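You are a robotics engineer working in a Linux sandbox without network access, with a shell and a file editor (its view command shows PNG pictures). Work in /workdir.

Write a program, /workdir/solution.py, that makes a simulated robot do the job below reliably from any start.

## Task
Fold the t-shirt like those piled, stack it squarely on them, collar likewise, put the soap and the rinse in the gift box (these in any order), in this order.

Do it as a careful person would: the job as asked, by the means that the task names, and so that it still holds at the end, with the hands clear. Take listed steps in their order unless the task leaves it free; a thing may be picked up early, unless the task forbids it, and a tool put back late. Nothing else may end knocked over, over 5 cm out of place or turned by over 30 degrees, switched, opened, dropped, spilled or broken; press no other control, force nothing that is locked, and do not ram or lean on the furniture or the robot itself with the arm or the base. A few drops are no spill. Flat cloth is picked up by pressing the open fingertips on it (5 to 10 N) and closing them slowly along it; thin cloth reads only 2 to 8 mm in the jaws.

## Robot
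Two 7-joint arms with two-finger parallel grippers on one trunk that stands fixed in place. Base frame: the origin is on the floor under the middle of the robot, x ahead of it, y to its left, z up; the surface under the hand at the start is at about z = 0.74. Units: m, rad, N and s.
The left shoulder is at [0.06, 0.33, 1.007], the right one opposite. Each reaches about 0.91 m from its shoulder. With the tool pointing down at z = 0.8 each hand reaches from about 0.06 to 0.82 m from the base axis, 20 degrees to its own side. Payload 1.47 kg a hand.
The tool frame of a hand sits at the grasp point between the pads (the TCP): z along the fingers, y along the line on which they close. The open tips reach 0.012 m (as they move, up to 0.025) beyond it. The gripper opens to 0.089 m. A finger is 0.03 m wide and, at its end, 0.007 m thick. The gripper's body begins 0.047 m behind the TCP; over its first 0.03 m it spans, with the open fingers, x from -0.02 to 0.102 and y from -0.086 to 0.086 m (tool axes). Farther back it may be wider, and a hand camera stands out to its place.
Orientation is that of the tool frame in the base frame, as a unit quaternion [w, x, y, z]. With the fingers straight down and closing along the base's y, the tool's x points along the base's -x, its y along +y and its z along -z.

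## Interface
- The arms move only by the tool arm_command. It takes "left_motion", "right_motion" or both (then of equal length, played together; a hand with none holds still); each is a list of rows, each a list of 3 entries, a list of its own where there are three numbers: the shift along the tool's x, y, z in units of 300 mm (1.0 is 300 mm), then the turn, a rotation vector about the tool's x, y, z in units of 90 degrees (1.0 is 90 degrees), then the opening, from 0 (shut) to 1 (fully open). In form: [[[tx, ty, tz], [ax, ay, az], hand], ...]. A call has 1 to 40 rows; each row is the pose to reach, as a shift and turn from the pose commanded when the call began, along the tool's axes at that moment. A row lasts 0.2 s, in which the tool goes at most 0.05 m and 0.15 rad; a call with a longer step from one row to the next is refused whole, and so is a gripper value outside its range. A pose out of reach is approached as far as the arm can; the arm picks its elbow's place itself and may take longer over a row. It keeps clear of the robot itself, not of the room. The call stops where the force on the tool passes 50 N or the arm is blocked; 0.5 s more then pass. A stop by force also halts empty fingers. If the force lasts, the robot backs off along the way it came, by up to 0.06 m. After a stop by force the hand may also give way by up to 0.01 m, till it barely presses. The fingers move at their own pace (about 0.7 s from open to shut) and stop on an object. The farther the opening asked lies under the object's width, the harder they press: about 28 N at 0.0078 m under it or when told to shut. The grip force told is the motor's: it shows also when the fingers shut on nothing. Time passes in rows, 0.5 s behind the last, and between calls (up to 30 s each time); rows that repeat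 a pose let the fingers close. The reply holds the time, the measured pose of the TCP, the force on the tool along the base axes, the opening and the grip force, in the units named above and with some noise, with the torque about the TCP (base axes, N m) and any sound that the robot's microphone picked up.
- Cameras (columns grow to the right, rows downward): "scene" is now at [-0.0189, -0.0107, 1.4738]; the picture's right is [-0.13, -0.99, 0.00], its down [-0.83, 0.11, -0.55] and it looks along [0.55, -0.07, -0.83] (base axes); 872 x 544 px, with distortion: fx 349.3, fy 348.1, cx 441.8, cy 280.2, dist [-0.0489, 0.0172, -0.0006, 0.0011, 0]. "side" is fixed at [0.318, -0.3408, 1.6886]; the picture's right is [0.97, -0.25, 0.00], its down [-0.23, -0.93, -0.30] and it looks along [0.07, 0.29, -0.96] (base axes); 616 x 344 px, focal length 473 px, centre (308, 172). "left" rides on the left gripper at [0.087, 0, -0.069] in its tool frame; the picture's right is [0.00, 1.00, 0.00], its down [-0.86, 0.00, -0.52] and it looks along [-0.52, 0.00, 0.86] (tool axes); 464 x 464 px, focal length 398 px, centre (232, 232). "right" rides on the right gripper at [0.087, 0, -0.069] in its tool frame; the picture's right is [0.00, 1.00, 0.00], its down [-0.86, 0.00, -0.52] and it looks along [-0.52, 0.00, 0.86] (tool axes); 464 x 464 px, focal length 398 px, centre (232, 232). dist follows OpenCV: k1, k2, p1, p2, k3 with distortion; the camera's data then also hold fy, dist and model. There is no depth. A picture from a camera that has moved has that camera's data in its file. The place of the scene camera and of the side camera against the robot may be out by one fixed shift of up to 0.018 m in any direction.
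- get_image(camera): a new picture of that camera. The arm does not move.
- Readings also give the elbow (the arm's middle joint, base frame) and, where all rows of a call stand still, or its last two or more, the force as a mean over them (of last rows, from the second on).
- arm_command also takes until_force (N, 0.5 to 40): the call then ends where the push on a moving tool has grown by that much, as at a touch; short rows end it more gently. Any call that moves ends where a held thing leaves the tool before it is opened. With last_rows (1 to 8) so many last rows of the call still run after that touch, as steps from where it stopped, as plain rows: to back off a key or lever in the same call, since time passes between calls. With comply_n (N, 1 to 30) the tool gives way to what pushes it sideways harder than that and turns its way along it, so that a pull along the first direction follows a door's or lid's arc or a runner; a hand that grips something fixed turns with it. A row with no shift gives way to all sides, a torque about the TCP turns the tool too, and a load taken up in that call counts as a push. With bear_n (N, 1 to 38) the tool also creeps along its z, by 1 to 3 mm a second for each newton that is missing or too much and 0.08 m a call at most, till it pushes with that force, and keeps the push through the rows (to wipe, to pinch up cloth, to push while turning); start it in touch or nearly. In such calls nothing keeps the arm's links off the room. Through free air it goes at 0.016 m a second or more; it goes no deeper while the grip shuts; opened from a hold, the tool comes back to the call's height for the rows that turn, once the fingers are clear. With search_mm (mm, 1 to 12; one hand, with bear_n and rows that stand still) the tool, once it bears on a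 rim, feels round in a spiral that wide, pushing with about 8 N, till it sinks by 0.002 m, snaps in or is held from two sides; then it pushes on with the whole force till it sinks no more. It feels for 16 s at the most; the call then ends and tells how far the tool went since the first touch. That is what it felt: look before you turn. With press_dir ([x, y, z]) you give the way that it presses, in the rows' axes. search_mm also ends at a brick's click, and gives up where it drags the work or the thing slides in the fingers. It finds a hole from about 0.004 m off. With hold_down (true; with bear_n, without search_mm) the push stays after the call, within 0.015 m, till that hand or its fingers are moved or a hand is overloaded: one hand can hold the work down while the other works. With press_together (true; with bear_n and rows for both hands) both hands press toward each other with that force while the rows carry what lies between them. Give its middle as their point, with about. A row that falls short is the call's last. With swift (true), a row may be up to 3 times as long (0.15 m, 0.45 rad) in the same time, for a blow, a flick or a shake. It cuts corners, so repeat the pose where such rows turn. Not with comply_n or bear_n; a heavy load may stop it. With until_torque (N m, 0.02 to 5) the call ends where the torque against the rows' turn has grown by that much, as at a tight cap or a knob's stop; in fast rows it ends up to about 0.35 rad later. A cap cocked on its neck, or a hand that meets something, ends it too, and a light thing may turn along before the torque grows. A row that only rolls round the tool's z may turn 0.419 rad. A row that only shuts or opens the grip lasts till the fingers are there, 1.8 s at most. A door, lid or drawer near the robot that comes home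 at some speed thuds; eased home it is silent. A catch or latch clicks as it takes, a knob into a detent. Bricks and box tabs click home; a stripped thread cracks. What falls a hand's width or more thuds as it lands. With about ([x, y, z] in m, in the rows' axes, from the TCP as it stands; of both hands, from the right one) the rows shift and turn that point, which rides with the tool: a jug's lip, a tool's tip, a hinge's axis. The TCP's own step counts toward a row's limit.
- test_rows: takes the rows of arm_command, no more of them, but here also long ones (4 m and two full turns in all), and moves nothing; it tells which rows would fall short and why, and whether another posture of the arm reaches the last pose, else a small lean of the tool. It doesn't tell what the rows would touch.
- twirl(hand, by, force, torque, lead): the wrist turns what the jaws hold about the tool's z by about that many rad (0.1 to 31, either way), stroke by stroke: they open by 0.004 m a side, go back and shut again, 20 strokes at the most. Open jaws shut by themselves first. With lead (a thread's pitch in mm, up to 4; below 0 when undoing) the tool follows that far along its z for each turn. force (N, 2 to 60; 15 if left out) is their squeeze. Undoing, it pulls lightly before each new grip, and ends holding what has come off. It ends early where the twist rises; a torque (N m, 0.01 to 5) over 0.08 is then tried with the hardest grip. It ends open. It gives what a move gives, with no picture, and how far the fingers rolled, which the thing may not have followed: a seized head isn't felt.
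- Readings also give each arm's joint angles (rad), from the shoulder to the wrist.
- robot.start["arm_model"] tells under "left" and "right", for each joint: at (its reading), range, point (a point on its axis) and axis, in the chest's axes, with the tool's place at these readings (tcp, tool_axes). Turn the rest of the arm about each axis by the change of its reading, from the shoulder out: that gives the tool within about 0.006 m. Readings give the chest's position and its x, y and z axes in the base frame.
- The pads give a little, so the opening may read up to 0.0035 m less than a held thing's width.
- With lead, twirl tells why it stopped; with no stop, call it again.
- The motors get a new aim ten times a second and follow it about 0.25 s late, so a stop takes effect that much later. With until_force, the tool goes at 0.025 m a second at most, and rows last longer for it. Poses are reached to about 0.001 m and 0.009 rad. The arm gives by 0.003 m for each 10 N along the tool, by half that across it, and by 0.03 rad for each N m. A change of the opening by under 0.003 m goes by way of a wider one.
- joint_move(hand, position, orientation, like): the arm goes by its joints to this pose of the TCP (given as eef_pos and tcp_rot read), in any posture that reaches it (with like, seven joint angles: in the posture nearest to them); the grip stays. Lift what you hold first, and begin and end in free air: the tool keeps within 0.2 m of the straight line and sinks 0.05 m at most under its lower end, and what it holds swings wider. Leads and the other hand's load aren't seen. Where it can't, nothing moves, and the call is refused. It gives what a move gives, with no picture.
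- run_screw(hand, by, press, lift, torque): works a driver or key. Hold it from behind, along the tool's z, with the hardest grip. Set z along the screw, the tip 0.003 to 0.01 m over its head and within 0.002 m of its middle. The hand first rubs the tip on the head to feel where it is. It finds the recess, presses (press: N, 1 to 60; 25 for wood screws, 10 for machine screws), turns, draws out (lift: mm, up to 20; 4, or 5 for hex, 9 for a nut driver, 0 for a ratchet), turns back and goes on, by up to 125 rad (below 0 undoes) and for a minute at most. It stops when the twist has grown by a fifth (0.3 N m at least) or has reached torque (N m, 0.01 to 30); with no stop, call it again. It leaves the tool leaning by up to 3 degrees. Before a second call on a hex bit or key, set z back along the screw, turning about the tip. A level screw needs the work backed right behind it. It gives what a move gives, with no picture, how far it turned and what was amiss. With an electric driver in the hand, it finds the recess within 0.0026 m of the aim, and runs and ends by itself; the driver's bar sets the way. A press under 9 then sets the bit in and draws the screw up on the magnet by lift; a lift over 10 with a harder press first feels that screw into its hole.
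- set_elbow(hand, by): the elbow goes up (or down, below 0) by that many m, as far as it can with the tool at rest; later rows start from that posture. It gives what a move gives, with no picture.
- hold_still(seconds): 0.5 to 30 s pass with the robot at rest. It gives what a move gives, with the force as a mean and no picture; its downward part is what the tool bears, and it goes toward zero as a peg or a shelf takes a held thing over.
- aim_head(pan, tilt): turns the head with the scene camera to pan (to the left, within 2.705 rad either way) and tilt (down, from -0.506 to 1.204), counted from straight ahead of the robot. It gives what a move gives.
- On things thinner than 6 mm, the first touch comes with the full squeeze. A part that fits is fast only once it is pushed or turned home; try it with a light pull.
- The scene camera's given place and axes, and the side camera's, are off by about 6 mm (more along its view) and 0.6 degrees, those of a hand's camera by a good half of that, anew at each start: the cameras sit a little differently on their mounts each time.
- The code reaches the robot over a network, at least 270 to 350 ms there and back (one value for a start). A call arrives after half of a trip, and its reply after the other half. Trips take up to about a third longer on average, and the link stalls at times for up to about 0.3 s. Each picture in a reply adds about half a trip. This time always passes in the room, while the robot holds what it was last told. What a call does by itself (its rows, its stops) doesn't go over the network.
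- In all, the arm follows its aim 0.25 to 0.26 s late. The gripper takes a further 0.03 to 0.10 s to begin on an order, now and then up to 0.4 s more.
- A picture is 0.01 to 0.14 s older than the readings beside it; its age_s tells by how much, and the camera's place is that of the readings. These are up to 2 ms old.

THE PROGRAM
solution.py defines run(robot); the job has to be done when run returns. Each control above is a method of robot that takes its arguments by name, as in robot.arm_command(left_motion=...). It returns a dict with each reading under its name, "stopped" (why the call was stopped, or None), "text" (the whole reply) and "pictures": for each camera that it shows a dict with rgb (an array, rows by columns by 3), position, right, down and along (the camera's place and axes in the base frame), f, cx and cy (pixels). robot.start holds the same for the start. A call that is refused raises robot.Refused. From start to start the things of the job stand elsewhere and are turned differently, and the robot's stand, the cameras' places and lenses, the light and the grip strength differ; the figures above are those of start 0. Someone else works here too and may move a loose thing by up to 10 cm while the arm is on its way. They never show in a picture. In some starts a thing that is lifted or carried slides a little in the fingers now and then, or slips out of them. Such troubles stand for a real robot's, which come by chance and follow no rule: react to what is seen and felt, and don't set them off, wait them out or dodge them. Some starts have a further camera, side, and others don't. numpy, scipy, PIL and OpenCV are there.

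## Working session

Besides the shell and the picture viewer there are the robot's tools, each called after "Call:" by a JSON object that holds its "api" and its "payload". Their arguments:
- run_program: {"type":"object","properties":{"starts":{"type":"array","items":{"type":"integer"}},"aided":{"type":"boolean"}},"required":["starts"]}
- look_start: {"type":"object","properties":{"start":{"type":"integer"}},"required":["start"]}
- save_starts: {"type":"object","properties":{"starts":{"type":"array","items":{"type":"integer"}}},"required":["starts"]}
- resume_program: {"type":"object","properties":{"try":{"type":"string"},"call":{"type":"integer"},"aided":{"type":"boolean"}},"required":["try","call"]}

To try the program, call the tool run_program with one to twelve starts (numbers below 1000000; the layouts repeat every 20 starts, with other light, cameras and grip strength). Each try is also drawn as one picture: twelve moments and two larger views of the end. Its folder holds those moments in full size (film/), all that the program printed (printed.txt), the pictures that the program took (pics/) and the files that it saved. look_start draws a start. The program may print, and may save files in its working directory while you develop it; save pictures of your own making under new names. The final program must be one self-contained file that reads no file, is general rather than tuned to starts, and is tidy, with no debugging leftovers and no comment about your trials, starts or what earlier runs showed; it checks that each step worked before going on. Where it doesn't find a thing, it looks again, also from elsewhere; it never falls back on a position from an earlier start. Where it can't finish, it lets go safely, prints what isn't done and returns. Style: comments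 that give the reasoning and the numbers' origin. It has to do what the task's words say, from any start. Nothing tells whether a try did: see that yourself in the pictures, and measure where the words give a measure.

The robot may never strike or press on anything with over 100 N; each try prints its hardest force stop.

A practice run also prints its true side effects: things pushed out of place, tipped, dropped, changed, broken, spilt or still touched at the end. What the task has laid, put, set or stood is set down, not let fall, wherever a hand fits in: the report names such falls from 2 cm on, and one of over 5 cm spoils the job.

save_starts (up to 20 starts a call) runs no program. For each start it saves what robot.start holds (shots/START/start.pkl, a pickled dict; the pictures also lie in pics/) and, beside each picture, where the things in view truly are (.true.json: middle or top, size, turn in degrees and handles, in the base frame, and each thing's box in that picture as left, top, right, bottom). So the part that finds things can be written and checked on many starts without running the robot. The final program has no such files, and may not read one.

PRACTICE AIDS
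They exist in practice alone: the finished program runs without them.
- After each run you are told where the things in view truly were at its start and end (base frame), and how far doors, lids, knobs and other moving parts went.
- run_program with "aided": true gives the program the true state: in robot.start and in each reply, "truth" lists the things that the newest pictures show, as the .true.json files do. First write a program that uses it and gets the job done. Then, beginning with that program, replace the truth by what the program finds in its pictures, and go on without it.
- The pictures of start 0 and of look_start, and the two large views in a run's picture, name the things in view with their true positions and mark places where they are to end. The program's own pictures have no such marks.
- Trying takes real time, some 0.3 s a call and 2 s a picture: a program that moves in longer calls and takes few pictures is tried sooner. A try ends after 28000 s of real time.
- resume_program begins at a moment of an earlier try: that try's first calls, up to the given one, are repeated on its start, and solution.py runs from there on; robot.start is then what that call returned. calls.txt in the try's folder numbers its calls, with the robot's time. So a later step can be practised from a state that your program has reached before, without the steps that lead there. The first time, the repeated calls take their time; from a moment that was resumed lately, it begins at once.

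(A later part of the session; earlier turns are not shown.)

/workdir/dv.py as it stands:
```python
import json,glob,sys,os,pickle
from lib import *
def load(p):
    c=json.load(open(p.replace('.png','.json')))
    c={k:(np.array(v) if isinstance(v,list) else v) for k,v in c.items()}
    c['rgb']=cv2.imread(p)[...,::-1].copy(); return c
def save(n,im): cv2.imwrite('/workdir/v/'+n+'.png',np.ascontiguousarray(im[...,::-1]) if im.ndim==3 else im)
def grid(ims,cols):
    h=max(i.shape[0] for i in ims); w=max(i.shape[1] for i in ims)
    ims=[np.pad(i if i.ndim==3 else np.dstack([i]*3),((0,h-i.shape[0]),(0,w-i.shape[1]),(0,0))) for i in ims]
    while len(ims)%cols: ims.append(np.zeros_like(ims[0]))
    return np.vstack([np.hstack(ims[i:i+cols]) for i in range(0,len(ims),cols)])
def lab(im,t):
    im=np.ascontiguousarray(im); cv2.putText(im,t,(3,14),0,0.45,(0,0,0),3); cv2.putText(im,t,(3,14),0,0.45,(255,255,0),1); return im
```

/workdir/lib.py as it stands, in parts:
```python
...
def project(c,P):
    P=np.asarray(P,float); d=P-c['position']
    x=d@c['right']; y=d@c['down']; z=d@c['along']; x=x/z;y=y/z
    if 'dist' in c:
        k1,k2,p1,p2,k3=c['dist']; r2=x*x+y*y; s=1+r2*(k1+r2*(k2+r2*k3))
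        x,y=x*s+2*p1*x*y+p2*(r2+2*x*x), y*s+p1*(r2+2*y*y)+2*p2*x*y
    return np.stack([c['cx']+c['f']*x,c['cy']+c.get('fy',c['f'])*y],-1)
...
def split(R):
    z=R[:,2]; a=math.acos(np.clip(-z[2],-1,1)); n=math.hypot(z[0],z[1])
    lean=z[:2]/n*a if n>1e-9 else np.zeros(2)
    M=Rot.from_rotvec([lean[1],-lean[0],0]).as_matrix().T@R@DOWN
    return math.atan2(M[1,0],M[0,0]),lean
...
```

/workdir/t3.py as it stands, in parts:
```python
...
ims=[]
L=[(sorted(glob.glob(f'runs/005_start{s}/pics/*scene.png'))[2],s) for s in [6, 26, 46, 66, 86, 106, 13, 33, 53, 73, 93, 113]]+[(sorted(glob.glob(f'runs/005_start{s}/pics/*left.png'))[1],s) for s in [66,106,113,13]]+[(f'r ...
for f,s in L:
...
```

View /workdir/v/a.png

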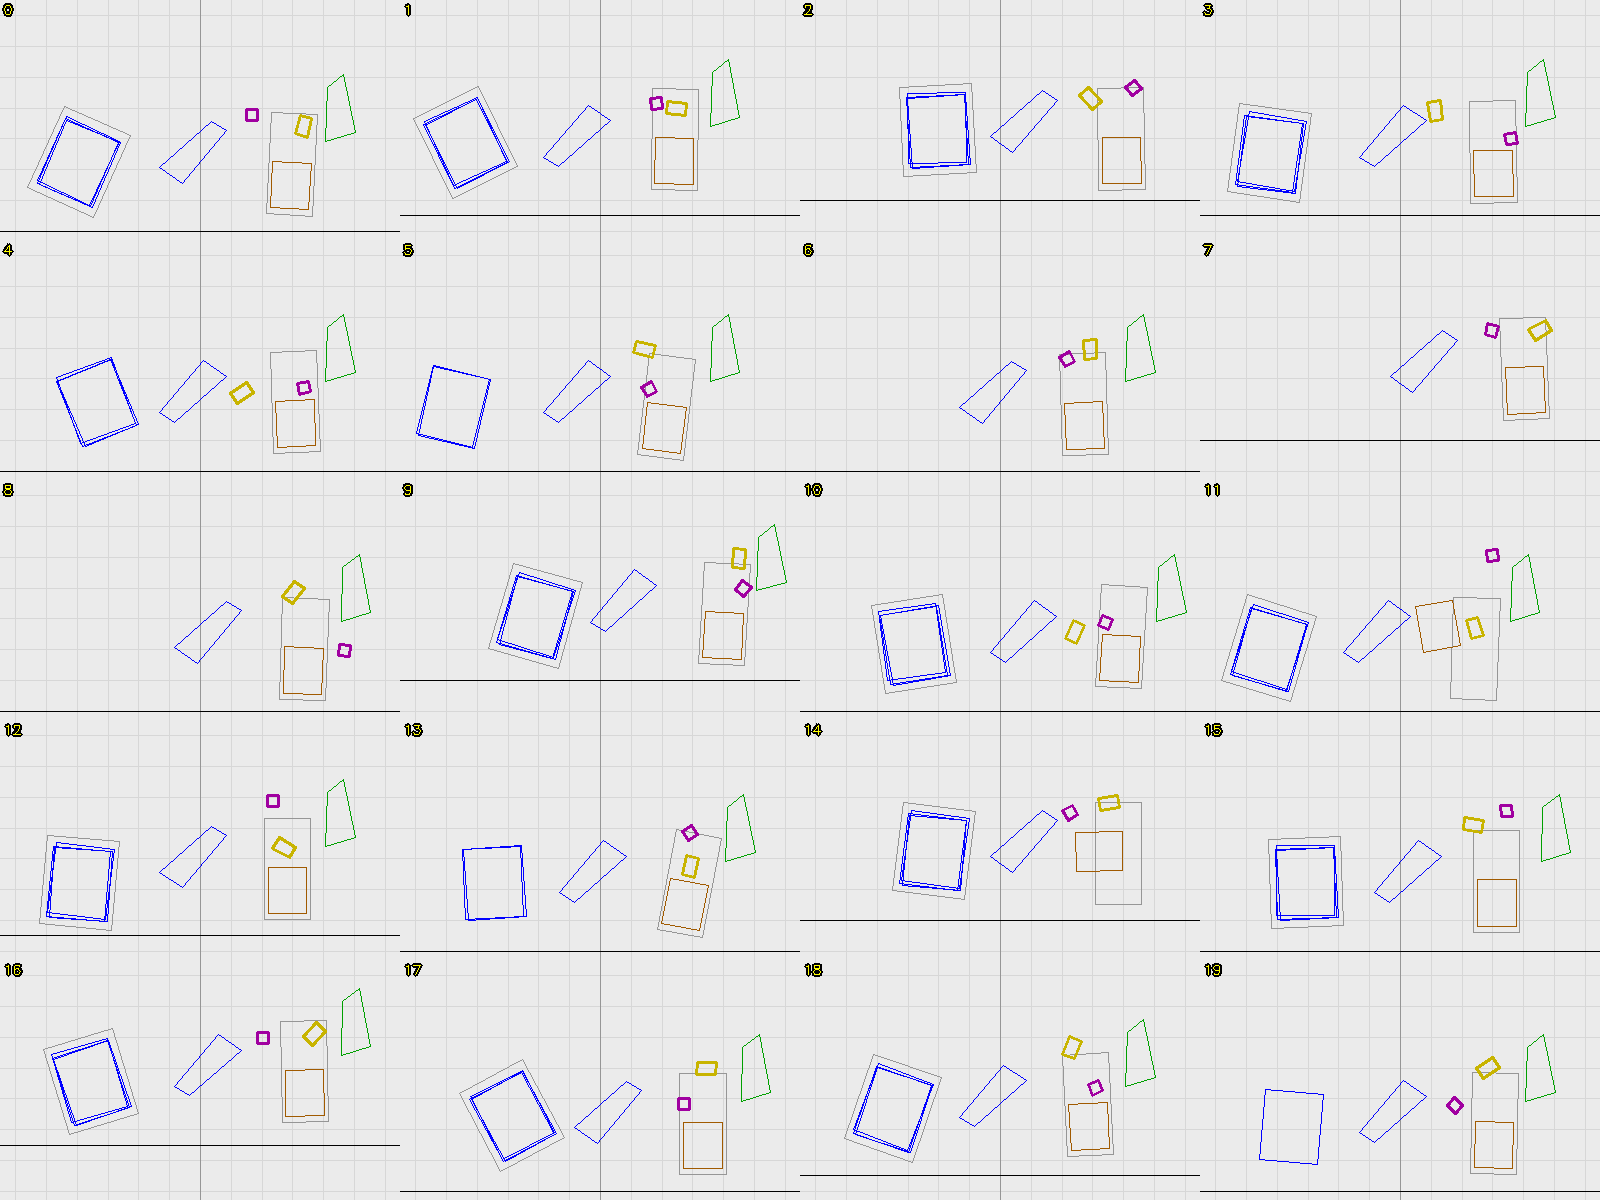

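```bash
cd /workdir; mkdir -p src; cat > src/a_base.py <<'EOF'
import itertools
import math

import cv2
import numpy as np
from scipy.optimize import minimize
from scipy.spatial.transform import Rotation

TABLE = 0.74
HANDS = ('left', 'right')
SHOULDER = {'left': np.array([0.06, 0.33, 1.007]), 'right': np.array([0.06, -0.33, 1.007])}
FULL_GAP = 0.089
TIP = 0.0245


def log(*a): pass


class Trouble(Exception):
    """A step did not work and the job cannot go on as planned."""


def norm(v):
    return np.linalg.norm(v, axis=-1)


def unit(v):
    v = np.asarray(v, float)
    return v / np.maximum(norm(v), 1e-9)[..., None]


def wrap(angle, period=2 * math.pi):
    return (angle + period / 2) % period - period / 2


def heading(v):
    return math.atan2(v[1], v[0])


def along(angle):
    return np.array([math.cos(angle), math.sin(angle)])


def left_of(v):
    return np.array([-v[1], v[0]])


def xyz(xy, z):
    return np.array([xy[0], xy[1], z])


class Block:
    """An upright box on the table: middle, heading of its length, size and the height of its top."""

    def __init__(self, centre, angle, size, top):
        self.centre, self.angle, self.size, self.top = np.array(centre[:2], float), angle, np.array(size, float), top
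        self.axes = np.array([along(angle), left_of(along(angle))])

    def distance(self, xy):
        """Distance from the outline seen from above, below 0 inside."""
        q = np.abs((np.asarray(xy)[..., :2] - self.centre) @ self.axes.T) - self.size / 2
        return norm(np.maximum(q, 0)) + np.minimum(q.max(-1), 0)

    def clearance(self, points):
        d, h = self.distance(points), points[..., 2] - self.top
        return np.hypot(np.maximum(d, 0), np.maximum(h, 0)) + np.minimum(np.maximum(d, h), 0)

    def corners(self, margin=0.0):
        return self.centre + (np.array([[1, 1], [1, -1], [-1, -1], [-1, 1]]) * (self.size / 2 + margin)) @ self.axes

    def __repr__(self): return f'Block({np.round(self.centre,4).tolist()},{math.degrees(self.angle):.1f},{np.round(self.size,3).tolist()},{self.top:.3f})'
EOF
cat > src/b_arms.py <<'EOF'
# ---------------------------------------------------------------- arms

def attitude(yaw, lean):
    """Tool axes for fingers that point down, are turned by yaw and then swung toward lean (rad)."""
    lean = np.asarray(lean, float)
    swing = np.stack([lean[..., 1], -lean[..., 0], 0 * lean[..., 0]], -1)
    return Rotation.from_rotvec(swing).as_matrix() @ Rotation.from_rotvec([0, 0, yaw]).as_matrix() @ np.diag([-1., 1., -1.])


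def easy_yaw(hand, point):
    """The yaw in the middle of the wrist's range: the camera faces away from the shoulder."""
    return heading(point[:2] - SHOULDER[hand][:2]) + math.pi


def tip_reach(gap):
    """How far the fingertips stand beyond the TCP; they swing on links of 0.055 m."""
    return math.sqrt(0.055 ** 2 - (gap / 2 - 0.0087) ** 2) - 0.030


UPPER_ARM, FOREARM, WRIST_OFFSET, WRIST_TO_TCP = 0.298, 0.351, 0.076, 0.247
MAX_STRETCH = 0.625
YAW_RANGE = 2.7
RADII = np.array([.016, .016, .022, .022, .052, .05, .028, .02, .058, .058, .05, .05, .055, .06, .065, .06])


def arm_shape(hand, tip, yaw, leans, gap):
    """Balls (radii RADII) that cover the arm for each lean, and the distance from shoulder to wrist."""
    axes = attitude(yaw, leans)
    w = gap / 2
    tool = np.array([(0, w, .008), (0, -w, .008), (0, w + .025, -.055), (0, -w - .025, -.055), (0, 0, -.1),
                     (0, 0, -.17), (.087, 0, -.075), (.06, 0, -.11), (0, 0, -WRIST_TO_TCP)]) - [0, 0, TIP]
    tool = tip + np.einsum('nij,bj->nbi', axes, tool)
    z, out = axes[:, :, 2], tool[:, -1] - SHOULDER[hand]
    wrist = out - WRIST_OFFSET * unit(out - z * (out * z).sum(1, keepdims=True))
    stretch, line = norm(wrist), unit(wrist)
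    a = np.minimum((UPPER_ARM ** 2 - FOREARM ** 2 + stretch ** 2) / (2 * stretch), UPPER_ARM)
    elbow = line * a[:, None] + unit([0, 0, 1] - line * line[:, 2:]) * np.sqrt(UPPER_ARM ** 2 - a ** 2)[:, None]
    links = [wrist + s * (elbow - wrist) for s in np.linspace(0, 1, 6)] + [0.6 * elbow]
    return np.concatenate([tool, SHOULDER[hand] + np.stack(links, 1)], 1), stretch


class Stop:
    """Where a pair of fingertips is to be: place, heading of the closing line, wished lean."""

    def __init__(self, point, closing, lean=(0, 0), pinch=False, gap=0.005):
        self.point, self.closing, self.lean, self.pinch, self.gap = np.array(point, float), closing, np.array(lean, float), pinch, gap

    def leans(self):
        if self.pinch:
            # Both fingertips must touch alike, so the hand may only swing about the closing line.
            return self.lean + np.outer(np.arange(-0.48, 0.49, 0.06), left_of(along(self.closing)))
        ring = np.array([along(a) for a in np.arange(12) * math.pi / 6])
        return self.lean + np.vstack([[0, 0]] + [r * ring for r in (0.15, 0.3, 0.5, 0.75, 1.0)])


def posture_costs(hand, stop, yaw, blocks):
    leans = stop.leans()
    balls, stretch = arm_shape(hand, stop.point, yaw, leans, stop.gap)
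    room = (balls[:, 2:, 2] - TABLE - RADII[2:]).min(1)
    for block in blocks:
        room = np.minimum(room, (block.clearance(balls[:, 2:]) - RADII[2:]).min(1))
    cost = ((8 if stop.pinch else 1) * norm(leans - stop.lean) ** 2 + 400 * np.maximum(stretch - MAX_STRETCH, 0)
            + 200 * np.maximum(0.012 - room, 0) + 50 * np.maximum(0.2 - stretch, 0))
    keep = np.argsort(cost)[:24]
    return leans[keep], balls[keep].astype(np.float32), cost[keep]


def plan(tracks, blocks, hands=None):
    """Chooses hand, wrist turn and leans for one or two tracks of Stops that are passed together.

    Returns (cost, ways, hands); a way maps each hand to its goal for Arms.move."""
    best = None
    for order in [hands] if hands else itertools.permutations(HANDS, len(tracks)):
        options = []
        for hand, track in zip(order, tracks):
            options.append([])
            for k in range(-3, 6):
                yaws = [s.closing - math.pi / 2 + k * math.pi for s in track]
                off = max(abs(y - easy_yaw(hand, s.point)) for y, s in zip(yaws, track))
                if off < YAW_RANGE + 0.6:
                    options[-1].append((0.05 * off + 30 * max(off - YAW_RANGE, 0), yaws,
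                                        [posture_costs(hand, s, y, blocks) for s, y in zip(track, yaws)]))
        for choice in itertools.product(*options):
            total, ways = sum(c[0] for c in choice), []
            for i in range(len(tracks[0])):
                leans, balls, costs = zip(*[c[2][i] for c in choice])
                cost = costs[0]
                if len(tracks) == 2:
                    apart = norm(balls[0][:, None, :, None] - balls[1][None, :, None]) - RADII[:, None] - RADII
                    cost = cost[:, None] + costs[1] + 200 * np.maximum(0.025 - apart.min((2, 3)), 0)
                at = np.unravel_index(np.argmin(cost), cost.shape)
                total += cost[at]
                ways.append({h: dict(p=t[i].point, yaw=c[1][i], lean=l[j])
                             for h, t, c, l, j in zip(order, tracks, choice, leans, at)})
            if best is None or total < best[0]:
                best = total, ways, tuple(order)
    return best


class Arms:
    """Moves the hands. A hand's state is [tip x, y, z, yaw, lean x, lean y, gap], as last commanded."""

    def __init__(self, robot):
        self.robot, self.reply, self.state = robot, robot.start, {}
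        for hand in HANDS:
            roll = self.reply[hand + '_joint angles'][6] * (1 if hand == 'left' else -1)
            yaw = easy_yaw(hand, np.array(self.reply[hand + '_eef_pos'])) + roll
            self.state[hand] = np.array([0, 0, 0, yaw, 0, 0, min(self.gap(hand), FULL_GAP)])
            self.adopt(hand)

    def gap(self, hand):
        return self.reply[hand + '_finger_gap']

    def force(self, hand):
        return np.array(self.reply[hand + '_contact_force'])

    def tip(self, hand):
        return self.state[hand][:3].copy()

    def adopt(self, hand):
        """Takes the measured pose as the commanded one, after a call that chose its own end."""
        w, x, y, z = self.reply[hand + '_tcp_rot']
        axes = Rotation.from_quat([x, y, z, w]).as_matrix()
        lean = unit(axes[:2, 2]) * math.acos(np.clip(-axes[2, 2], -1, 1))
        turn = axes.T @ attitude(0, lean)
        state = self.state[hand]
        state[3] += wrap(math.atan2(turn[1, 0], turn[0, 0]) - state[3])
        state[:3], state[4:6] = self.reply[hand + '_eef_pos'] + TIP * axes[:, 2], lean

    @staticmethod
    def tcp(state):
        axes = attitude(state[3], state[4:6])
        return state[:3] - TIP * axes[:, 2], axes

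    def move(self, *ways, step=0.045, tag='', **options):
        """Plays the ways in turn and tells whether they ran to their end.

        A way maps hands to any of p, z, by, yaw, lean and gap; it may also set its own step or rows."""
        hands = [h for h in HANDS if any(h in way for way in ways)]
        longest, turn = (0.14, 0.36) if options.get('swift') else (0.048, 0.14)
        rows = {h: [self.state[h]] for h in hands}
        for way in ways:
            goals, count = {}, way.get('rows', 1)
            for hand in hands:
                start, wish = rows[hand][-1], way.get(hand, {})
                goal = goals[hand] = start.copy()
                for key, at in (('p', slice(0, 3)), ('z', 2), ('yaw', 3), ('lean', slice(4, 6)), ('gap', 6)):
                    goal[at] = wish.get(key, goal[at])
                goal[:3] += wish.get('by', 0)
                change = goal - start
                shift, swing = norm(change[:3]), norm(change[4:6])
                count = max(count, math.ceil(shift / way.get('step', step)), math.ceil((shift + TIP * swing) / longest),
                            math.ceil((abs(change[3]) + swing) / turn))
            for hand in hands:
                rows[hand] += list(np.linspace(rows[hand][-1], goals[hand], count + 1)[1:])
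        for first in range(1, len(rows[hands[0]]), 40):
            motions = {}
            for hand in hands:
                origin, axes = self.tcp(self.state[hand])
                motions[hand + '_motion'] = []
                for row in rows[hand][first:first + 40]:
                    place, turned = self.tcp(row)
                    motions[hand + '_motion'].append([
                        (axes.T @ (place - origin) / 0.3).tolist(),
                        (Rotation.from_matrix(axes.T @ turned).as_rotvec() / (math.pi / 2)).tolist(),
                        float(np.clip(row[6] / FULL_GAP, 0, 1))])
                    self.state[hand] = row
            self.reply = self.robot.arm_command(**motions, **options)
            short = any(norm(self.tcp(self.state[h])[0] - self.reply[h + '_eef_pos']) > 0.012 for h in hands)
            if self.reply['stopped'] or short or 'bear_n' in options:
                for hand in hands:
                    self.adopt(hand)
            log(self, tag, short)
            if self.reply['stopped'] or (short and 'bear_n' not in options):
                return False
        return True

    def picture(self, camera):
        return self.robot.get_image(camera=camera)['pictures'][camera]


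def each(hands, **wish):
    return {hand: dict(wish) for hand in hands}


def amended(way, **wish):
    return {hand: {**goal, **wish} for hand, goal in way.items()}
EOF
cat > t5.py <<'EOF'
import time,pickle
exec(open('src/a_base.py').read()); exec(open('src/b_arms.py').read())
class R: pass
for s in (0,3,7):
    r=R(); r.start=pickle.load(open(f'shots/{s}/start.pkl','rb')); A=Arms(r)
    for h in HANDS:
        st=A.state[h]; b,_=arm_shape(h,st[:3],st[3],st[None,4:6],0.04); print(h,np.round(st,3),np.round(b[0,-2],3),r.start[h+'_elbow'])
# adopt check with a turned pose
r.start=dict(r.start); ax=attitude(2.5,np.array([0.3,-0.2])); q=Rotation.from_matrix(ax).as_quat(); A.reply=dict(r.start,left_tcp_rot=[q[3],*q[:3]]); A.adopt('left'); print(A.state['left'])
def show(name,tr,hands=None):
    t=time.time(); c,w,o=plan(tr,[],hands); print(name,round(c,2),o,round(time.time()-t,2))
    for way in w:
        B=[arm_shape(h,g['p'],g['yaw'],g['lean'][None],0.02) for h,g in way.items()]
        print('    ',[(h[0],np.round(g['p'],2).tolist(),round(g['yaw'],2),np.round(g['lean'],2).tolist()) for h,g in way.items()],'gap',round((norm(B[0][0][0][:,None]-B[1][0][0][None])-RADII[:,None]-RADII).min(),3))
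for e in (0.2,0.35):
  for y0 in (-0.1,0):
    for hands in (('left','right'),('right','left')):
        show(f'hem pick e{e} y{y0}',[[Stop([e+0.08,y0,.745],0,pinch=True,gap=0.04)],[Stop([e+0.35,y0,.745],0,pinch=True,gap=0.04)]],hands)
  for cl in (0,math.pi/2):
    show(f'side e{e}',[[Stop([e+0.06,0.15,.745],cl,pinch=True,gap=0.04),Stop([e+0.06,0.1,.79],cl),Stop([e+0.06,0.04,.755],cl)],[Stop([e+0.37,0.23,.745],cl,pinch=True,gap=0.04),Stop([e+0.37,0.1,.85],cl),Stop([e+0.37,-0.04,.755],cl)]])
  show(f'half e{e}',[[Stop([e+0.05,y,.745],0,pinch=True,gap=0.04),Stop([e+0.26,y,.9],0),Stop([e+0.47,y,.755],0)] for y in(0.07,-0.07)])
EOF
python t5.py
```

```text
left [0.461 0.042 0.958 0.    0.    0.    0.089] [0.119 0.288 1.296] [0.1217, 0.2879, 1.293]
right [ 0.456 -0.457  1.083  0.002  0.002  0.     0.089] [ 0.052 -0.328  1.305] [0.0738, -0.275, 1.2999]
left [0.459 0.059 0.958 0.    0.    0.    0.089] [0.112 0.295 1.298] [0.1095, 0.2984, 1.2977]
right [ 0.417 -0.333  1.028  0.     0.     0.     0.089] [-0.01  -0.329  1.297] [0.0258, -0.1672, 1.2562]
left [ 0.386 -0.067  1.056  0.     0.     0.     0.089] [0.116 0.262 1.292] [0.1153, 0.2637, 1.292]
right [ 0.326 -0.472  1.013  0.     0.     0.     0.089] [-0.05  -0.271  1.277] [0.002, -0.1962, 1.269]
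[ 0.39299178 -0.07139452  1.05747532  2.5         0.3        -0.2
  0.089     ]
hem pick e0.2 y-0.1 0.08 ('left', 'right') 0.01
     [('l', [0.28, -0.1, 0.74], 1.57, [0.0, 0.0]), ('r', [0.55, -0.1, 0.74], 4.71, [0.0, 0.0])] gap 0.048
hem pick e0.2 y-0.1 0.08 ('right', 'left') 0.01
     [('r', [0.28, -0.1, 0.74], 4.71, [0.0, 0.0]), ('l', [0.55, -0.1, 0.74], 1.57, [0.0, 0.0])] gap 0.079
hem pick e0.2 y0 0.08 ('left', 'right') 0.01
     [('l', [0.28, 0.0, 0.74], 1.57, [0.0, 0.0]), ('r', [0.55, 0.0, 0.74], 4.71, [0.0, 0.0])] gap 0.064
hem pick e0.2 y0 0.08 ('right', 'left') 0.01
     [('r', [0.28, 0.0, 0.74], 4.71, [0.0, 0.0]), ('l', [0.55, 0.0, 0.74], 1.57, [0.0, 0.0])] gap 0.064
side e0.2 0.09 ('right', 'left') 0.09
     [('r', [0.26, 0.15, 0.74], 4.71, [0.0, 0.0]), ('l', [0.57, 0.23, 0.74], 1.57, [0.0, 0.0])] gap 0.089
     [('r', [0.26, 0.1, 0.79], 4.71, [0.0, 0.0]), ('l', [0.57, 0.1, 0.85], 1.57, [0.0, 0.0])] gap 0.078
     [('r', [0.26, 0.04, 0.76], 4.71, [0.0, 0.0]), ('l', [0.57, -0.04, 0.76], 1.57, [0.0, 0.0])] gap 0.041
side e0.2 0.09 ('right', 'left') 0.09
     [('r', [0.26, 0.15, 0.74], 3.14, [0.0, 0.0]), ('l', [0.57, 0.23, 0.74], 3.14, [0.0, 0.0])] gap 0.089
     [('r', [0.26, 0.1, 0.79], 3.14, [0.0, 0.0]), ('l', [0.57, 0.1, 0.85], 3.14, [0.0, 0.0])] gap 0.078
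     [('r', [0.26, 0.04, 0.76], 3.14, [0.0, 0.0]), ('l', [0.57, -0.04, 0.76], 3.14, [0.0, 0.0])] gap 0.041
half e0.2 0.32 ('left', 'right') 0.09
     [('l', [0.25, 0.07, 0.74], 4.71, [0.0, -0.06]), ('r', [0.25, -0.07, 0.74], 1.57, [0.0, 0.0])] gap 0.04
     [('l', [0.46, 0.07, 0.9], 4.71, [0.0, 0.0]), ('r', [0.46, -0.07, 0.9], 1.57, [0.15, 0.0])] gap 0.03
     [('l', [0.67, 0.07, 0.76], 4.71, [0.0, 0.0]), ('r', [0.67, -0.07, 0.76], 1.57, [0.15, 0.0])] gap 0.03
hem pick e0.35 y-0.1 0.21 ('left', 'right') 0.01
     [('l', [0.43, -0.1, 0.74], 1.57, [0.0, -0.12]), ('r', [0.7, -0.1, 0.74], 4.71, [0.0, 0.0])] gap 0.027
hem pick e0.35 y-0.1 6.06 ('right', 'left') 0.01
     [('r', [0.43, -0.1, 0.74], 4.71, [0.0, 0.0]), ('l', [0.7, -0.1, 0.74], 1.57, [0.0, -0.48])] gap 0.117
hem pick e0.35 y0 0.36 ('left', 'right') 0.01
     [('l', [0.43, 0.0, 0.74], 1.57, [0.0, 0.0]), ('r', [0.7, 0.0, 0.74], 4.71, [0.0, 0.18])] gap 0.048
hem pick e0.35 y0 0.36 ('right', 'left') 0.01
     [('r', [0.43, 0.0, 0.74], 4.71, [0.0, 0.0]), ('l', [0.7, 0.0, 0.74], 1.57, [0.0, -0.18])] gap 0.048
side e0.35 0.24 ('right', 'left') 0.09
     [('r', [0.41, 0.15, 0.74], 4.71, [0.0, 0.0]), ('l', [0.72, 0.23, 0.74], 1.57, [0.0, 0.0])] gap 0.036
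     [('r', [0.41, 0.1, 0.79], 4.71, [0.0, 0.0]), ('l', [0.72, 0.1, 0.85], 1.57, [0.13, -0.08])] gap 0.029
     [('r', [0.41, 0.04, 0.76], 4.71, [0.08, 0.13]), ('l', [0.72, -0.04, 0.76], 1.57, [0.15, -0.26])] gap 0.04
side e0.35 0.21 ('right', 'left') 0.09
     [('r', [0.41, 0.15, 0.74], 3.14, [0.0, 0.0]), ('l', [0.72, 0.23, 0.74], 3.14, [0.0, 0.0])] gap 0.036
     [('r', [0.41, 0.1, 0.79], 3.14, [0.0, 0.0]), ('l', [0.72, 0.1, 0.85], 3.14, [0.13, -0.08])] gap 0.029
     [('r', [0.41, 0.04, 0.76], 3.14, [0.08, 0.13]), ('l', [0.72, -0.04, 0.76], 3.14, [0.15, -0.26])] gap 0.04
half e0.35 0.77 ('left', 'right') 0.09
     [('l', [0.4, 0.07, 0.74], 4.71, [0.0, -0.06]), ('r', [0.4, -0.07, 0.74], 1.57, [0.0, 0.0])] gap 0.04
     [('l', [0.61, 0.07, 0.9], 4.71, [0.0, 0.0]), ('r', [0.61, -0.07, 0.9], 1.57, [0.15, 0.0])] gap 0.03
     [('l', [0.82, 0.07, 0.76], 4.71, [0.5, 0.0]), ('r', [0.82, -0.07, 0.76], 1.57, [0.43, 0.25])] gap 0.066
```

```bash
cd /workdir; cat > src/c_vision.py <<'EOF'
# ---------------------------------------------------------------- pictures

MAT_RGB = np.array([72., 110., 90.])


def project(cam, points):
    d = np.asarray(points, float) - cam['position']
    depth = np.maximum(d @ cam['along'], 1e-3)
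    x, y = d @ cam['right'] / depth, d @ cam['down'] / depth
    if 'dist' in cam:
        k1, k2, p1, p2, k3 = cam['dist']
        r2 = x * x + y * y
        s = 1 + r2 * (k1 + r2 * (k2 + r2 * k3))
        x, y = x * s + 2 * p1 * x * y + p2 * (r2 + 2 * x * x), y * s + p1 * (r2 + 2 * y * y) + 2 * p2 * x * y
    return np.stack([cam['cx'] + cam['f'] * x, cam['cy'] + cam.get('fy', cam['f']) * y], -1)


def slide(cam, points, z):
    """Moves points along their lines of sight to the height z."""
    d = np.asarray(points, float) - cam['position']
    return cam['position'] + d * (z - cam['position'][2]) / d[..., 2:]


def disk(r):
    return cv2.getStructuringElement(cv2.MORPH_ELLIPSE, (2 * int(r) + 1,) * 2)


def grown(mask, r):
    return cv2.dilate(mask.astype(np.uint8), disk(r)) > 0


def opened(mask, r):
    return cv2.morphologyEx(mask.astype(np.uint8), cv2.MORPH_OPEN, disk(r)) > 0


def closed(mask, r):
    return cv2.morphologyEx(mask.astype(np.uint8), cv2.MORPH_CLOSE, disk(r)) > 0


def outlines(mask):
    return cv2.findContours(mask.astype(np.uint8), cv2.RETR_EXTERNAL, cv2.CHAIN_APPROX_NONE)[0]


def filled(mask):
    return cv2.drawContours(np.zeros(mask.shape, np.uint8), outlines(mask), -1, 1, -1) > 0


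def blobs(mask):
    """The connected parts of a mask, largest first."""
    _, labels, stats, _ = cv2.connectedComponentsWithStats(mask.astype(np.uint8))
    return [labels == i for i in 1 + np.argsort(-stats[1:, cv2.CC_STAT_AREA])[:12]]


def greenish(rgb):
    r, g, b = np.moveaxis(rgb.astype(np.float32), -1, 0)
    return (g > 1.15 * r) & (g > 1.06 * b) & (g > 30)


def white_balance(rgb):
    """Gains that give the cutting mat its nominal colour, or None if too little of it shows."""
    mat = opened(greenish(rgb), 1)
    return MAT_RGB / np.median(rgb[mat], axis=0) if mat.sum() > 6000 else None


def features(cloth, red, green):
    cloth = cloth.astype(np.float32)
    return np.dstack([cloth, cloth * (red - 0.45) * 1.3, cloth * (green - 0.68) * 2.6]).astype(np.float32)


class View:
    """A picture redrawn as a map of a level plane, with x up and y to the left."""

    def __init__(self, cam, centre, half=0.36, z=TABLE + 0.004, res=0.002):
        self.cam, self.centre, self.z, self.res, self.n = cam, np.array(centre[:2], float), z, res, round(half / res)
        k = np.arange(-self.n, self.n + 1)
        self.grid = self.centre - res * np.stack(np.meshgrid(k, k, indexing='ij'), -1)
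        uv = project(cam, np.dstack([self.grid, np.full(self.grid.shape[:2], z)])).astype(np.float32) - 0.5
        smooth = cv2.GaussianBlur(cam['rgb'], (0, 0), 0.6).astype(np.float32)
        self.rgb = cv2.remap(smooth, uv[..., 0], uv[..., 1], cv2.INTER_LINEAR) * cam['gain'].astype(np.float32)
        self.seen = self.rgb.max(2) > 42
        blue = self.rgb[..., 2] + 1
        self.red, self.green = self.rgb[..., 0] / blue, self.rgb[..., 1] / blue

    def px(self, xy):
        return (self.n + (self.centre - np.asarray(xy)[..., :2]) / self.res)[..., ::-1]

    def xy(self, px):
        return self.centre - (np.asarray(px)[..., ::-1] - self.n) * self.res

    def sample(self, image, xy):
        px = self.px(xy).astype(np.float32)
        return cv2.remap(image.astype(np.float32), px[..., 0], px[..., 1], cv2.INTER_LINEAR)

    def covered_by(self, block, margin=0.0):
        corners = [xyz(c, z) for c in block.corners(margin) for z in (TABLE, block.top)]
        hull = cv2.convexHull(np.round(self.px(slide(self.cam, corners, self.z))).astype(np.int32))
        return cv2.fillConvexPoly(np.zeros(self.seen.shape, np.uint8), hull, 1) > 0

    def dyed(self):
        """Tie-dyed cloth: blue or purple, and the white that lies close to these."""
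        dye = opened(self.seen & (self.green < 0.95) & (self.red < 1.15) & (self.red + self.green < 1.8), 1)
        white = ((self.red > 0.3) & (self.red < 1.12) & (self.green < 1.1)
                 & (self.rgb[..., 2] > 150 + 35 * (self.red > 1.0)))
        return filled(closed(dye | (white & grown(dye, 0.016 / self.res)), 1))

    def set_cloth(self, mask):
        self.cloth = mask
        self.outline = self.xy(max(outlines(mask), key=len)[:, 0].astype(float))
        look = features(mask, np.clip(self.red, 0.25, 1.0), np.clip(self.green, 0.48, 1.02))
        self.look = cv2.GaussianBlur(look, (0, 0), 0.003 / self.res)


# ---------------------------------------------------------------- the shirt

HALF_WIDTH, HEM_V, COLLAR_V = 0.162, -0.274, 0.170
SIDE = [(0, 0.158), (0.035, 0.160), (0.05, COLLAR_V), (0.06, 0.160), (0.16, 0.122), (0.25, 0.068),
        (0.208, -0.012), (HALF_WIDTH, 0.0), (HALF_WIDTH, HEM_V)]
OUTLINE = np.array(SIDE + [(-u, v) for u, v in SIDE[::-1]])
PITCH = 0.109
DYE = np.array([[.39, .53], [.34, .53], [.33, .54], [.32, .55], [.31, .58], [.31, .63], [.30, .67], [.30, .70],
                [.31, .75], [.32, .80], [.41, .86], [.69, .95], [.91, 1.01], [.94, .89], [.81, .63], [.58, .53]])
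BACK, FRONT = 1, -1


class Pose:
    """How a shirt lies: the eye of its spiral, the heading of its collar and the face that is up."""

    def __init__(self, origin, angle, face, misfit=0.0):
        self.origin, self.angle, self.face, self.misfit = np.array(origin, float), angle, face, misfit
        self.ev = along(angle)
        self.eu = -face * left_of(self.ev)

    def at(self, uv):
        return self.origin + np.asarray(uv, float) @ np.array([self.eu, self.ev])

    def uv(self, xy):
        return (np.asarray(xy)[..., :2] - self.origin) @ np.array([self.eu, self.ev]).T

    def __repr__(s): return f'Pose({np.round(s.origin,4).tolist()},{math.degrees(s.angle):.1f},{s.face},misfit {s.misfit:.3f})'


class Patch:
    """A part of the shirt as it looks when flat, and how much each spot of it counts in a match."""
    RES = 0.004

    def __init__(self, anchor, reach, weight, outline=OUTLINE):
        self.anchor, self.n = np.array(anchor, float), int(reach / self.RES)
        k = np.arange(-self.n, self.n + 1) * self.RES
        u, v = np.meshgrid(anchor[0] + k, anchor[1] - k)
        fine = np.zeros((4 * len(k),) * 2, np.uint8)
        corners = ((outline - self.anchor) * [1, -1] / self.RES + self.n) * 4 + 1.5
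        cv2.fillPoly(fine, [np.round(corners).astype(np.int32)], 255)
        inside = cv2.resize(fine, u.shape, interpolation=cv2.INTER_AREA) / 255
        phase = (np.hypot(u, v) / PITCH - np.arctan2(v, u) / (2 * math.pi)) * len(DYE)
        colours = [np.interp(phase, np.arange(len(DYE)), c, period=len(DYE)) for c in DYE.T]
        self.look = cv2.GaussianBlur(features(inside, *colours), (0, 0), 0.7)
        self.uv = np.dstack([u, v])
        weights = weight(u, v) * grown(inside > 0.5, 5) * (norm(self.uv - self.anchor) < reach)
        self.weights = (weights / weights.sum()).astype(np.float32)

    def placed(self, anchor_xy, angle, face):
        return Pose(Pose(anchor_xy, angle, face).at(-self.anchor), angle, face)

    def misfit(self, view, pose):
        return float((((view.sample(view.look, pose.at(self.uv)) - self.look) ** 2).sum(2) * self.weights).sum())

    def refine(self, view, pose):
        def moved(x):
            return self.placed(pose.at(self.anchor) + 0.01 * x[:2], pose.angle + 0.1 * x[2], pose.face)
        fit = minimize(lambda x: self.misfit(view, moved(x)), np.zeros(3), method='Nelder-Mead',
                       options=dict(initial_simplex=np.vstack([np.zeros(3), 0.5 * np.eye(3)]), xatol=0.03, fatol=1e-4))
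        found = moved(fit.x)
        found.misfit = fit.fun
        return found

    def find(self, view, faces=(BACK, FRONT)):
        """The pose that fits best, out of all places, turns (by 10 degrees, then refined) and faces."""
        thin, n = round(self.RES / view.res), self.n
        small = cv2.copyMakeBorder(view.look[::thin, ::thin], n, n, n, n, cv2.BORDER_CONSTANT)
        image = np.dstack([small, (small ** 2).sum(2)])
        # Correlating with this gives the weighted squared difference, up to a constant.
        template = np.dstack([-2 * self.look * self.weights[..., None], self.weights])
        found = []
        for face in faces:
            trials = []
            for degrees in range(0, 360, 10):
                turned = cv2.warpAffine(template[:, ::face], cv2.getRotationMatrix2D((n, n), degrees, 1), template.shape[:2])
                low, _, at, _ = cv2.minMaxLoc(cv2.matchTemplate(image, turned, cv2.TM_CCORR))
                trials.append((low, at, degrees))
            _, at, degrees = min(trials)
            found.append(self.refine(view, self.placed(view.xy(np.array(at) * thin), math.radians(degrees), face)))
        return min(found, key=lambda pose: pose.misfit)


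BODY = Patch((0, -0.05), 0.30, lambda u, v: 1.0 * ((np.abs(u) < HALF_WIDTH - 0.01) | (v < -0.03)))
SKIRT = Patch((0, -0.21), 0.21, lambda u, v: np.clip((-0.10 - v) / 0.08, 0, 1))
HALVES = {k: Patch((0.05 * k, -0.07), 0.28, lambda u, v, k=k: 1.0 * (k * u > np.where(v < -0.04, -0.015, 0.075)) * ((k * u < 0.15) | (v < -0.03)))
          for k in (-1, 1)}


def sharp_tips(view):
    """Corners that stick out of the cloth: (point, way inward, share of cloth in a small disk round it)."""
    px = view.px(view.outline).round().astype(int)
    disks = [disk(r / view.res) for r in (0.010, 0.024)]
    share = np.mean([cv2.filter2D(view.cloth.astype(np.float32), -1, d / d.sum())[px[:, 1], px[:, 0]] for d in disks], 0)
    cloth, tips = view.grid[view.cloth], []
    for i in np.argsort(share):
        point = view.outline[i]
        if share[i] > 0.46 and len(tips) >= 4:
            break
        if all(norm(point - tip[0]) > 0.03 for tip in tips):
            tips.append((point, unit(cloth[norm(cloth - point) < 0.025].mean(0) - point), float(share[i])))
    return tips


def hem_corners(view, pose):
    """For the hem's ends at -u and +u: (corner, way along the hem, way up the body)."""
    uv, corners = pose.uv(view.outline), []
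    for side in (-1, 1):
        i = np.argmax(np.where(uv[:, 1] < -0.12, side * uv[:, 0] - 1.3 * uv[:, 1], -9))
        rel = uv - uv[i]
        hem = (norm(rel) < 0.07) & (norm(rel) > 0.012) & (-side * rel[:, 0] > np.abs(rel[:, 1]))
        inward = -side * pose.eu
        if hem.any():
            inward = unit(inward + unit(view.outline[hem].mean(0) - view.outline[i]))
        corners.append((view.outline[i], inward, left_of(inward) * np.sign(left_of(inward) @ pose.ev)))
    return corners


def extent(view, pose, axis, at, width=0.01):
    """Lowest and highest u (axis 0) or v (axis 1) of the cloth in a band at the other coordinate."""
    uv = pose.uv(view.grid[view.cloth])
    band = uv[np.abs(uv[:, 1 - axis] - at) < width, axis]
    return np.array([band.min(), band.max()]) if len(band) else np.full(2, np.nan)
EOF
cat > src/e_job.py <<'EOF'
# ---------------------------------------------------------------- the job

PARKED = {'left': [0.40, 0.40, 1.0], 'right': [0.40, -0.40, 1.0]}
CAMERA_IN_TOOL = np.array([0.087, 0, -0.069])
CAMERA_SLANT = 0.54
PINCH_GAP = 0.04
X = {}


class Job:
    def __init__(self, robot):
        self.robot, self.arms, self.gains = robot, Arms(robot), {}
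        self.pile, self.others, self.edge = None, {}, 0.2

    def blocks(self):
        return [self.pile] + list(self.others.values())

    # ---- looking

    def picture(self, camera):
        cam = dict(self.arms.picture(camera))
        for key in ('position', 'right', 'down', 'along'):
            cam[key] = np.array(cam[key], float)
        gain = white_balance(cam['rgb'])
        if gain is not None:
            self.gains[camera] = gain
        cam['gain'] = self.gains.get(camera, np.ones(3))
        return cam

    def parking(self, hands=HANDS):
        return {h: dict(p=PARKED[h], yaw=math.pi, lean=(0, 0), gap=FULL_GAP) for h in hands}

    def travel(self, *ways, tag='travel'):
        """A brisk move through free air."""
        return self.arms.move(*ways, step=0.075, swift=True, tag=tag)

    def viewpoint(self, hand, target, height):
        """The hand's goal that puts its camera over the target, drawn back as far as its reach asks."""
        toward = unit(SHOULDER[hand][:2] - target[:2])
        for back in np.arange(0, 0.5, 0.02):
            slant = -toward * math.atan2(back, height)
            lean = np.array([CAMERA_SLANT, 0]) + slant
            axes = attitude(math.pi, lean)
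            tip = target + xyz(back * toward, height) + axes @ ([0, 0, TIP] - CAMERA_IN_TOOL)
            if arm_shape(hand, tip, math.pi, lean[None], FULL_GAP)[1][0] < MAX_STRETCH:
                break
        return dict(p=tip, yaw=math.pi, lean=lean, gap=FULL_GAP)

    def look_down(self, xy, height=0.58, hand='left', z=TABLE):
        self.travel({**self.parking(), hand: self.viewpoint(hand, xyz(xy, z), height)}, tag='look')
        return self.picture(hand)

    def see_shirt(self, height=0.58):
        """A view from above with the shirt's mask, taken again until the shirt is well within it."""
        for _ in range(3):
            view = View(self.look_down(self.spot, height), self.spot)
            parts = blobs(opened(view.dyed() & ~view.covered_by(self.pile, 0.006), 1))
            if not parts or parts[0].sum() * view.res ** 2 < 0.004:
                height = 0.58
                self.spot = np.array([self.edge + 0.25, 0.0])
                continue
            view.set_cloth(parts[0])
            middle = (view.outline.min(0) + view.outline.max(0)) / 2
            off, self.spot = norm(middle - self.spot), middle
            if off < 0.04 or (off < 0.12 and not (grown(view.cloth, 2) & ~view.seen).any()):
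                log('view', view)
                return view
        raise Trouble('the t-shirt is not to be seen')

    # ---- handling cloth

    def pinch(self, way, gap=PINCH_GAP, thick=0.004, force=6):
        """Presses the open fingertips on the cloth at the way's points and closes them."""
        hands = list(way)
        floor = max(goal['p'][2] for goal in way.values()) - (TIP - tip_reach(gap))
        self.travel({**self.parking(), **amended(way, z=floor + 0.13, gap=gap)}, tag='over')
        self.arms.move(each(hands, z=floor + thick + 0.005), tag='down')
        self.arms.move({**each(hands), 'rows': 4 if thick < 0.008 else 6}, each(hands, gap=0), bear_n=force, tag='pinch')
        return self.holding(hands)

    def holding(self, hands):
        return all(self.arms.gap(hand) > 0.001 for hand in hands)

    def let_go(self, hands, gap=PINCH_GAP):
        self.arms.move(each(hands, gap=gap), each(hands, by=[0, 0, 0.03]), each(hands, by=[0, 0, 0.09]), tag='release')

    # ---- spreading

    def best_lie(self):
        """Where the shirt has most room lying on its front with the collar away from the robot."""
        rim = np.vstack([np.linspace(a, b, 6) for a, b in zip(OUTLINE, np.roll(OUTLINE, 1, 0))])
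        trials = []
        for x, y, angle in itertools.product(np.arange(0.30, 0.43, 0.015) + self.edge, np.arange(-0.25, 0.25, 0.01),
                                             np.arange(-0.3, 0.31, 0.1)):
            pose = Pose((x, y), angle, BACK)
            points = pose.at(rim)
            crowding = sum((np.maximum(0.07 - block.distance(points), 0) ** 2).sum() for block in self.blocks())
            overhang = np.maximum(self.edge + 0.035 - points[:, 0].min(), 0)
            trials.append((30 * crowding + 50 * overhang + 30 * max(x - 0.5, 0) ** 2 + 2 * (x - self.edge) + 2 * angle ** 2 + 2 * y ** 2, pose))
        return min(trials, key=lambda trial: trial[0])[1]

    def hang_and_lay(self, grips, closings, span, layouts, straighten=False, fling=False):
        """Picks the cloth up at two points, pulls it taut between the hands and lays it out.

        Each layout is (heading of the line from the first grip to the second, path of their middle).
        The first point of a path is where the cloth hangs."""
        grips = np.array(grips)
        middle, line, apart = grips.mean(0), heading(grips[1] - grips[0]), norm(grips[1] - grips[0])
        slack = min(apart, span - 0.03)
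        options = []
        for goal, path in layouts:
            turn = wrap(goal - line)
            ends = [c + turn + (wrap(line - c, math.pi) if straighten else 0) for c in closings]
            tracks = []
            for side, grip, start, end in zip((-0.5, 0.5), grips, closings, ends):
                track = [Stop(xyz(grip, TABLE + 0.002), start, pinch=True, gap=PINCH_GAP), Stop(xyz(grip, TABLE + 0.1), start)]
                for s, rise in ((0.3, 0.6), (0.65, 0.95), (1, 1)):
                    place = middle + s * (path[0][:2] - middle) + side * (apart + s * (slack - apart)) * along(line + s * turn)
                    track.append(Stop(xyz(place, TABLE + rise * (path[0][2] - TABLE)), start + s * (end - start)))
                tracks.append(track + [Stop(p + xyz(side * span * along(goal), 0), end) for p in path[1:]])
            options.append((*plan(tracks, self.blocks()), goal))
        cost, ways, hands, goal = min(options, key=lambda option: option[0])
        log('lay plan', [round(o[0], 2) for o in options], hands, goal)
        if not self.pinch(ways[0]):
            return self.let_go(hands)
        outward = dict(zip(hands, (xyz(-along(goal), 0), xyz(along(goal), 0))))
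        self.arms.move(*ways[1:5], tag='lift')
        if self.holding(hands):
            self.arms.move({h: dict(by=outward[h] * (span + 0.02 - slack) / 2) for h in hands}, until_force=2.0, tag='stretch')
        reached = (self.arms.tip(hands[1]) - self.arms.tip(hands[0])) @ outward[hands[1]] - 0.008
        rest = [{h: {**way[h], 'p': way[h]['p'] + outward[h] * (reached - span) / 2} for h in hands} for way in ways[5:]]
        if fling:
            self.arms.move(*[{**way, 'step': step} for way, step in zip(rest, (0.12, 0.1, 0.12, 0.05))], swift=True, tag='fling')
        else:
            self.arms.move(*rest, tag='lay')
        self.spot = np.mean([self.arms.tip(h)[:2] for h in hands], 0)
        self.let_go(hands)

    def shake_out(self, view, tried):
        """Hangs the shirt by two far corners and lays it across the table, to bring the hem to light."""
        def merit(pair):
            (a, _, sharp_a), (b, _, sharp_b) = pair
            return norm(a - b) - 0.5 * (sharp_a + sharp_b)
        pairs = sorted(itertools.combinations(sharp_tips(view), 2), key=merit, reverse=True)
        pair = pairs[min(tried, len(pairs) - 1)]
        log('tips', pair)
        lie = self.best_lie()
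        centre = np.array([self.edge + 0.23, lie.at((0, -0.1))[1]])
        layouts = [(goal, [xyz(centre + [0, way * y], TABLE + z) for y, z in ((-0.12, 0.32), (-0.19, 0.31), (-0.11, 0.26), (0.06, 0.035), (0.14, 0.012))])
                   for goal in (0, math.pi) for way in (-1, 1)]
        self.hang_and_lay([point + 0.015 * inward for point, inward, _ in pair], [heading(left_of(inward)) for _, inward, _ in pair],
                          0.32, layouts)
        self.spot = centre

    def lay_by_hem(self, view, pose):
        corners = hem_corners(view, pose)
        lie = self.best_lie()
        log('hem', corners, lie)
        path = [xyz(lie.at((0, HEM_V + 0.012 + v)), TABLE + z) for v, z in ((0.2, 0.42), (0.43, 0.45), (0.41, 0.40), (0.25, 0.095), (0, 0.01))]
        self.hang_and_lay([point + 0.025 * inward + X.get('hem_in', 0.012) * up for point, inward, up in corners], [heading(c[1]) for c in corners],
                          0.28, [(heading(lie.eu), path)], straighten=True, fling=True)
        self.spot = lie.at((0, -0.05))

    def spread(self):
        """Works on the shirt until it lies flat on its front, collar away; returns the view and pose."""
        shaken = 0
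        for attempt in range(X.get('lays', 4) + 1):
            view = self.see_shirt()
            body, skirt = BODY.find(view), SKIRT.find(view)
            log('fit', body, skirt, view.cloth.sum() * view.res ** 2)
            if body.face == BACK and body.misfit < X.get('flat', 0.2) and abs(wrap(body.angle)) < 0.6:
                return view, body
            if attempt == X.get('lays', 4):
                break
            if body.misfit < 0.25:
                self.lay_by_hem(view, SKIRT.refine(view, body))
            elif skirt.misfit < 0.25:
                self.lay_by_hem(view, skirt)
            else:
                self.shake_out(view, 0)
                shaken += 1
        raise Trouble('the t-shirt would not lie flat')

    # ---- folding

    def fold_over(self, edges, ends, across, thick, land):
        """Takes the cloth's rim at the points edges and lays it on the points ends."""
        gap, inset, tracks = X.get('gap', PINCH_GAP), 0.012, []
        for edge, end in zip(edges, ends):
            way, reach = unit(end - edge), norm(end - edge)
            closing = heading(way) + (0 if across else math.pi / 2)
            inset = gap / 2 - 0.006 if across else 0.012
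            start, finish = edge + inset * way, end - X.get('short', 0.016) * way
            track = [Stop(xyz(start, TABLE + 0.002), closing, pinch=True, gap=gap)]
            for angle in np.linspace(0, math.pi, 6)[1:]:
                s = (1 - math.cos(angle)) / 2
                s = (s + angle / math.pi) / 2
                height = 0.004 + land * s + 0.78 * math.sin(angle) * (reach / 2 - inset)
                track.append(Stop(xyz(start + s * (finish - start), TABLE + height), closing, -way * X.get('lean', 0) * s))
            tracks.append(track)
        cost, ways, hands = plan(tracks, self.blocks())
        log('fold plan', round(cost, 2), hands, edges, ends)
        if not self.pinch(ways[0], gap, thick):
            self.let_go(hands)
            return False
        for h in hands: self.picture(h)
        self.arms.move(*ways[1:], tag='fold')
        for h in hands: self.picture(h)
        if X.get('sweep'):
            self.arms.move(each(hands, gap=0.025), each(hands, by=xyz(way * X['sweep'], 0.004)), each(hands, by=xyz(way * 0.02, 0.03)), each(hands, by=[0, 0, 0.09]), tag='sweep')
        else:
            self.let_go(hands, 0.03)
        return True

    def report(self, view, pose, tag):
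        log(tag, pose, '\n   u:', {v: np.round(extent(view, pose, 0, v) * 1000).tolist() for v in (-0.24, -0.18, -0.12, -0.06, 0, 0.06, 0.11)},
            '\n   v:', {u: np.round(extent(view, pose, 1, u) * 1000).tolist() for u in (-0.14, -0.07, 0, 0.07, 0.14)})

    def fold_side(self, view, pose, side):
        uv = pose.uv(view.outline)
        low = uv[np.argmax(np.where(uv[:, 1] < -0.12, side * uv[:, 0] - 1.3 * uv[:, 1], -9)), 1] + 0.022
        sleeve = (uv[:, 1] > -0.02) & (uv[:, 1] < 0.14)
        high = np.clip(uv[sleeve][np.argmax(side * uv[sleeve, 0]), 1] - 0.012, 0.02, 0.10)
        rims = [(extent(view, pose, 0, v)[int(side > 0)], v) for v in (low, high)]
        crease = side * X.get('crease', 0.095)
        return self.fold_over([pose.at(r) for r in rims], [pose.at((2 * crease - u, v)) for u, v in rims], X['across'], 0.004, 0.008)

    def fold_half(self, view, pose):
        sides = np.nanmedian([extent(view, pose, 0, v) for v in (-0.22, -0.15, -0.08, 0, 0.08)], 0)
        us = sides.mean() + np.array([-1, 1]) * 0.068
        ends = [extent(view, pose, 1, u) for u in us]
        hem, neck = np.mean([e[0] for e in ends]), extent(view, pose, 1, sides.mean(), 0.06)[1]
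        mirror = hem + neck
        i = X['half']
        return self.fold_over([pose.at((u, e[i])) for u, e in zip(us, ends)], [pose.at((u, mirror - e[i])) for u, e in zip(us, ends)], X.get('across2', X['across']), 0.009, 0.014)

    def fold(self):
        view, pose = self.spread()
        self.report(view, pose, 'flat')
        first = -1
        self.fold_side(view, pose, first)
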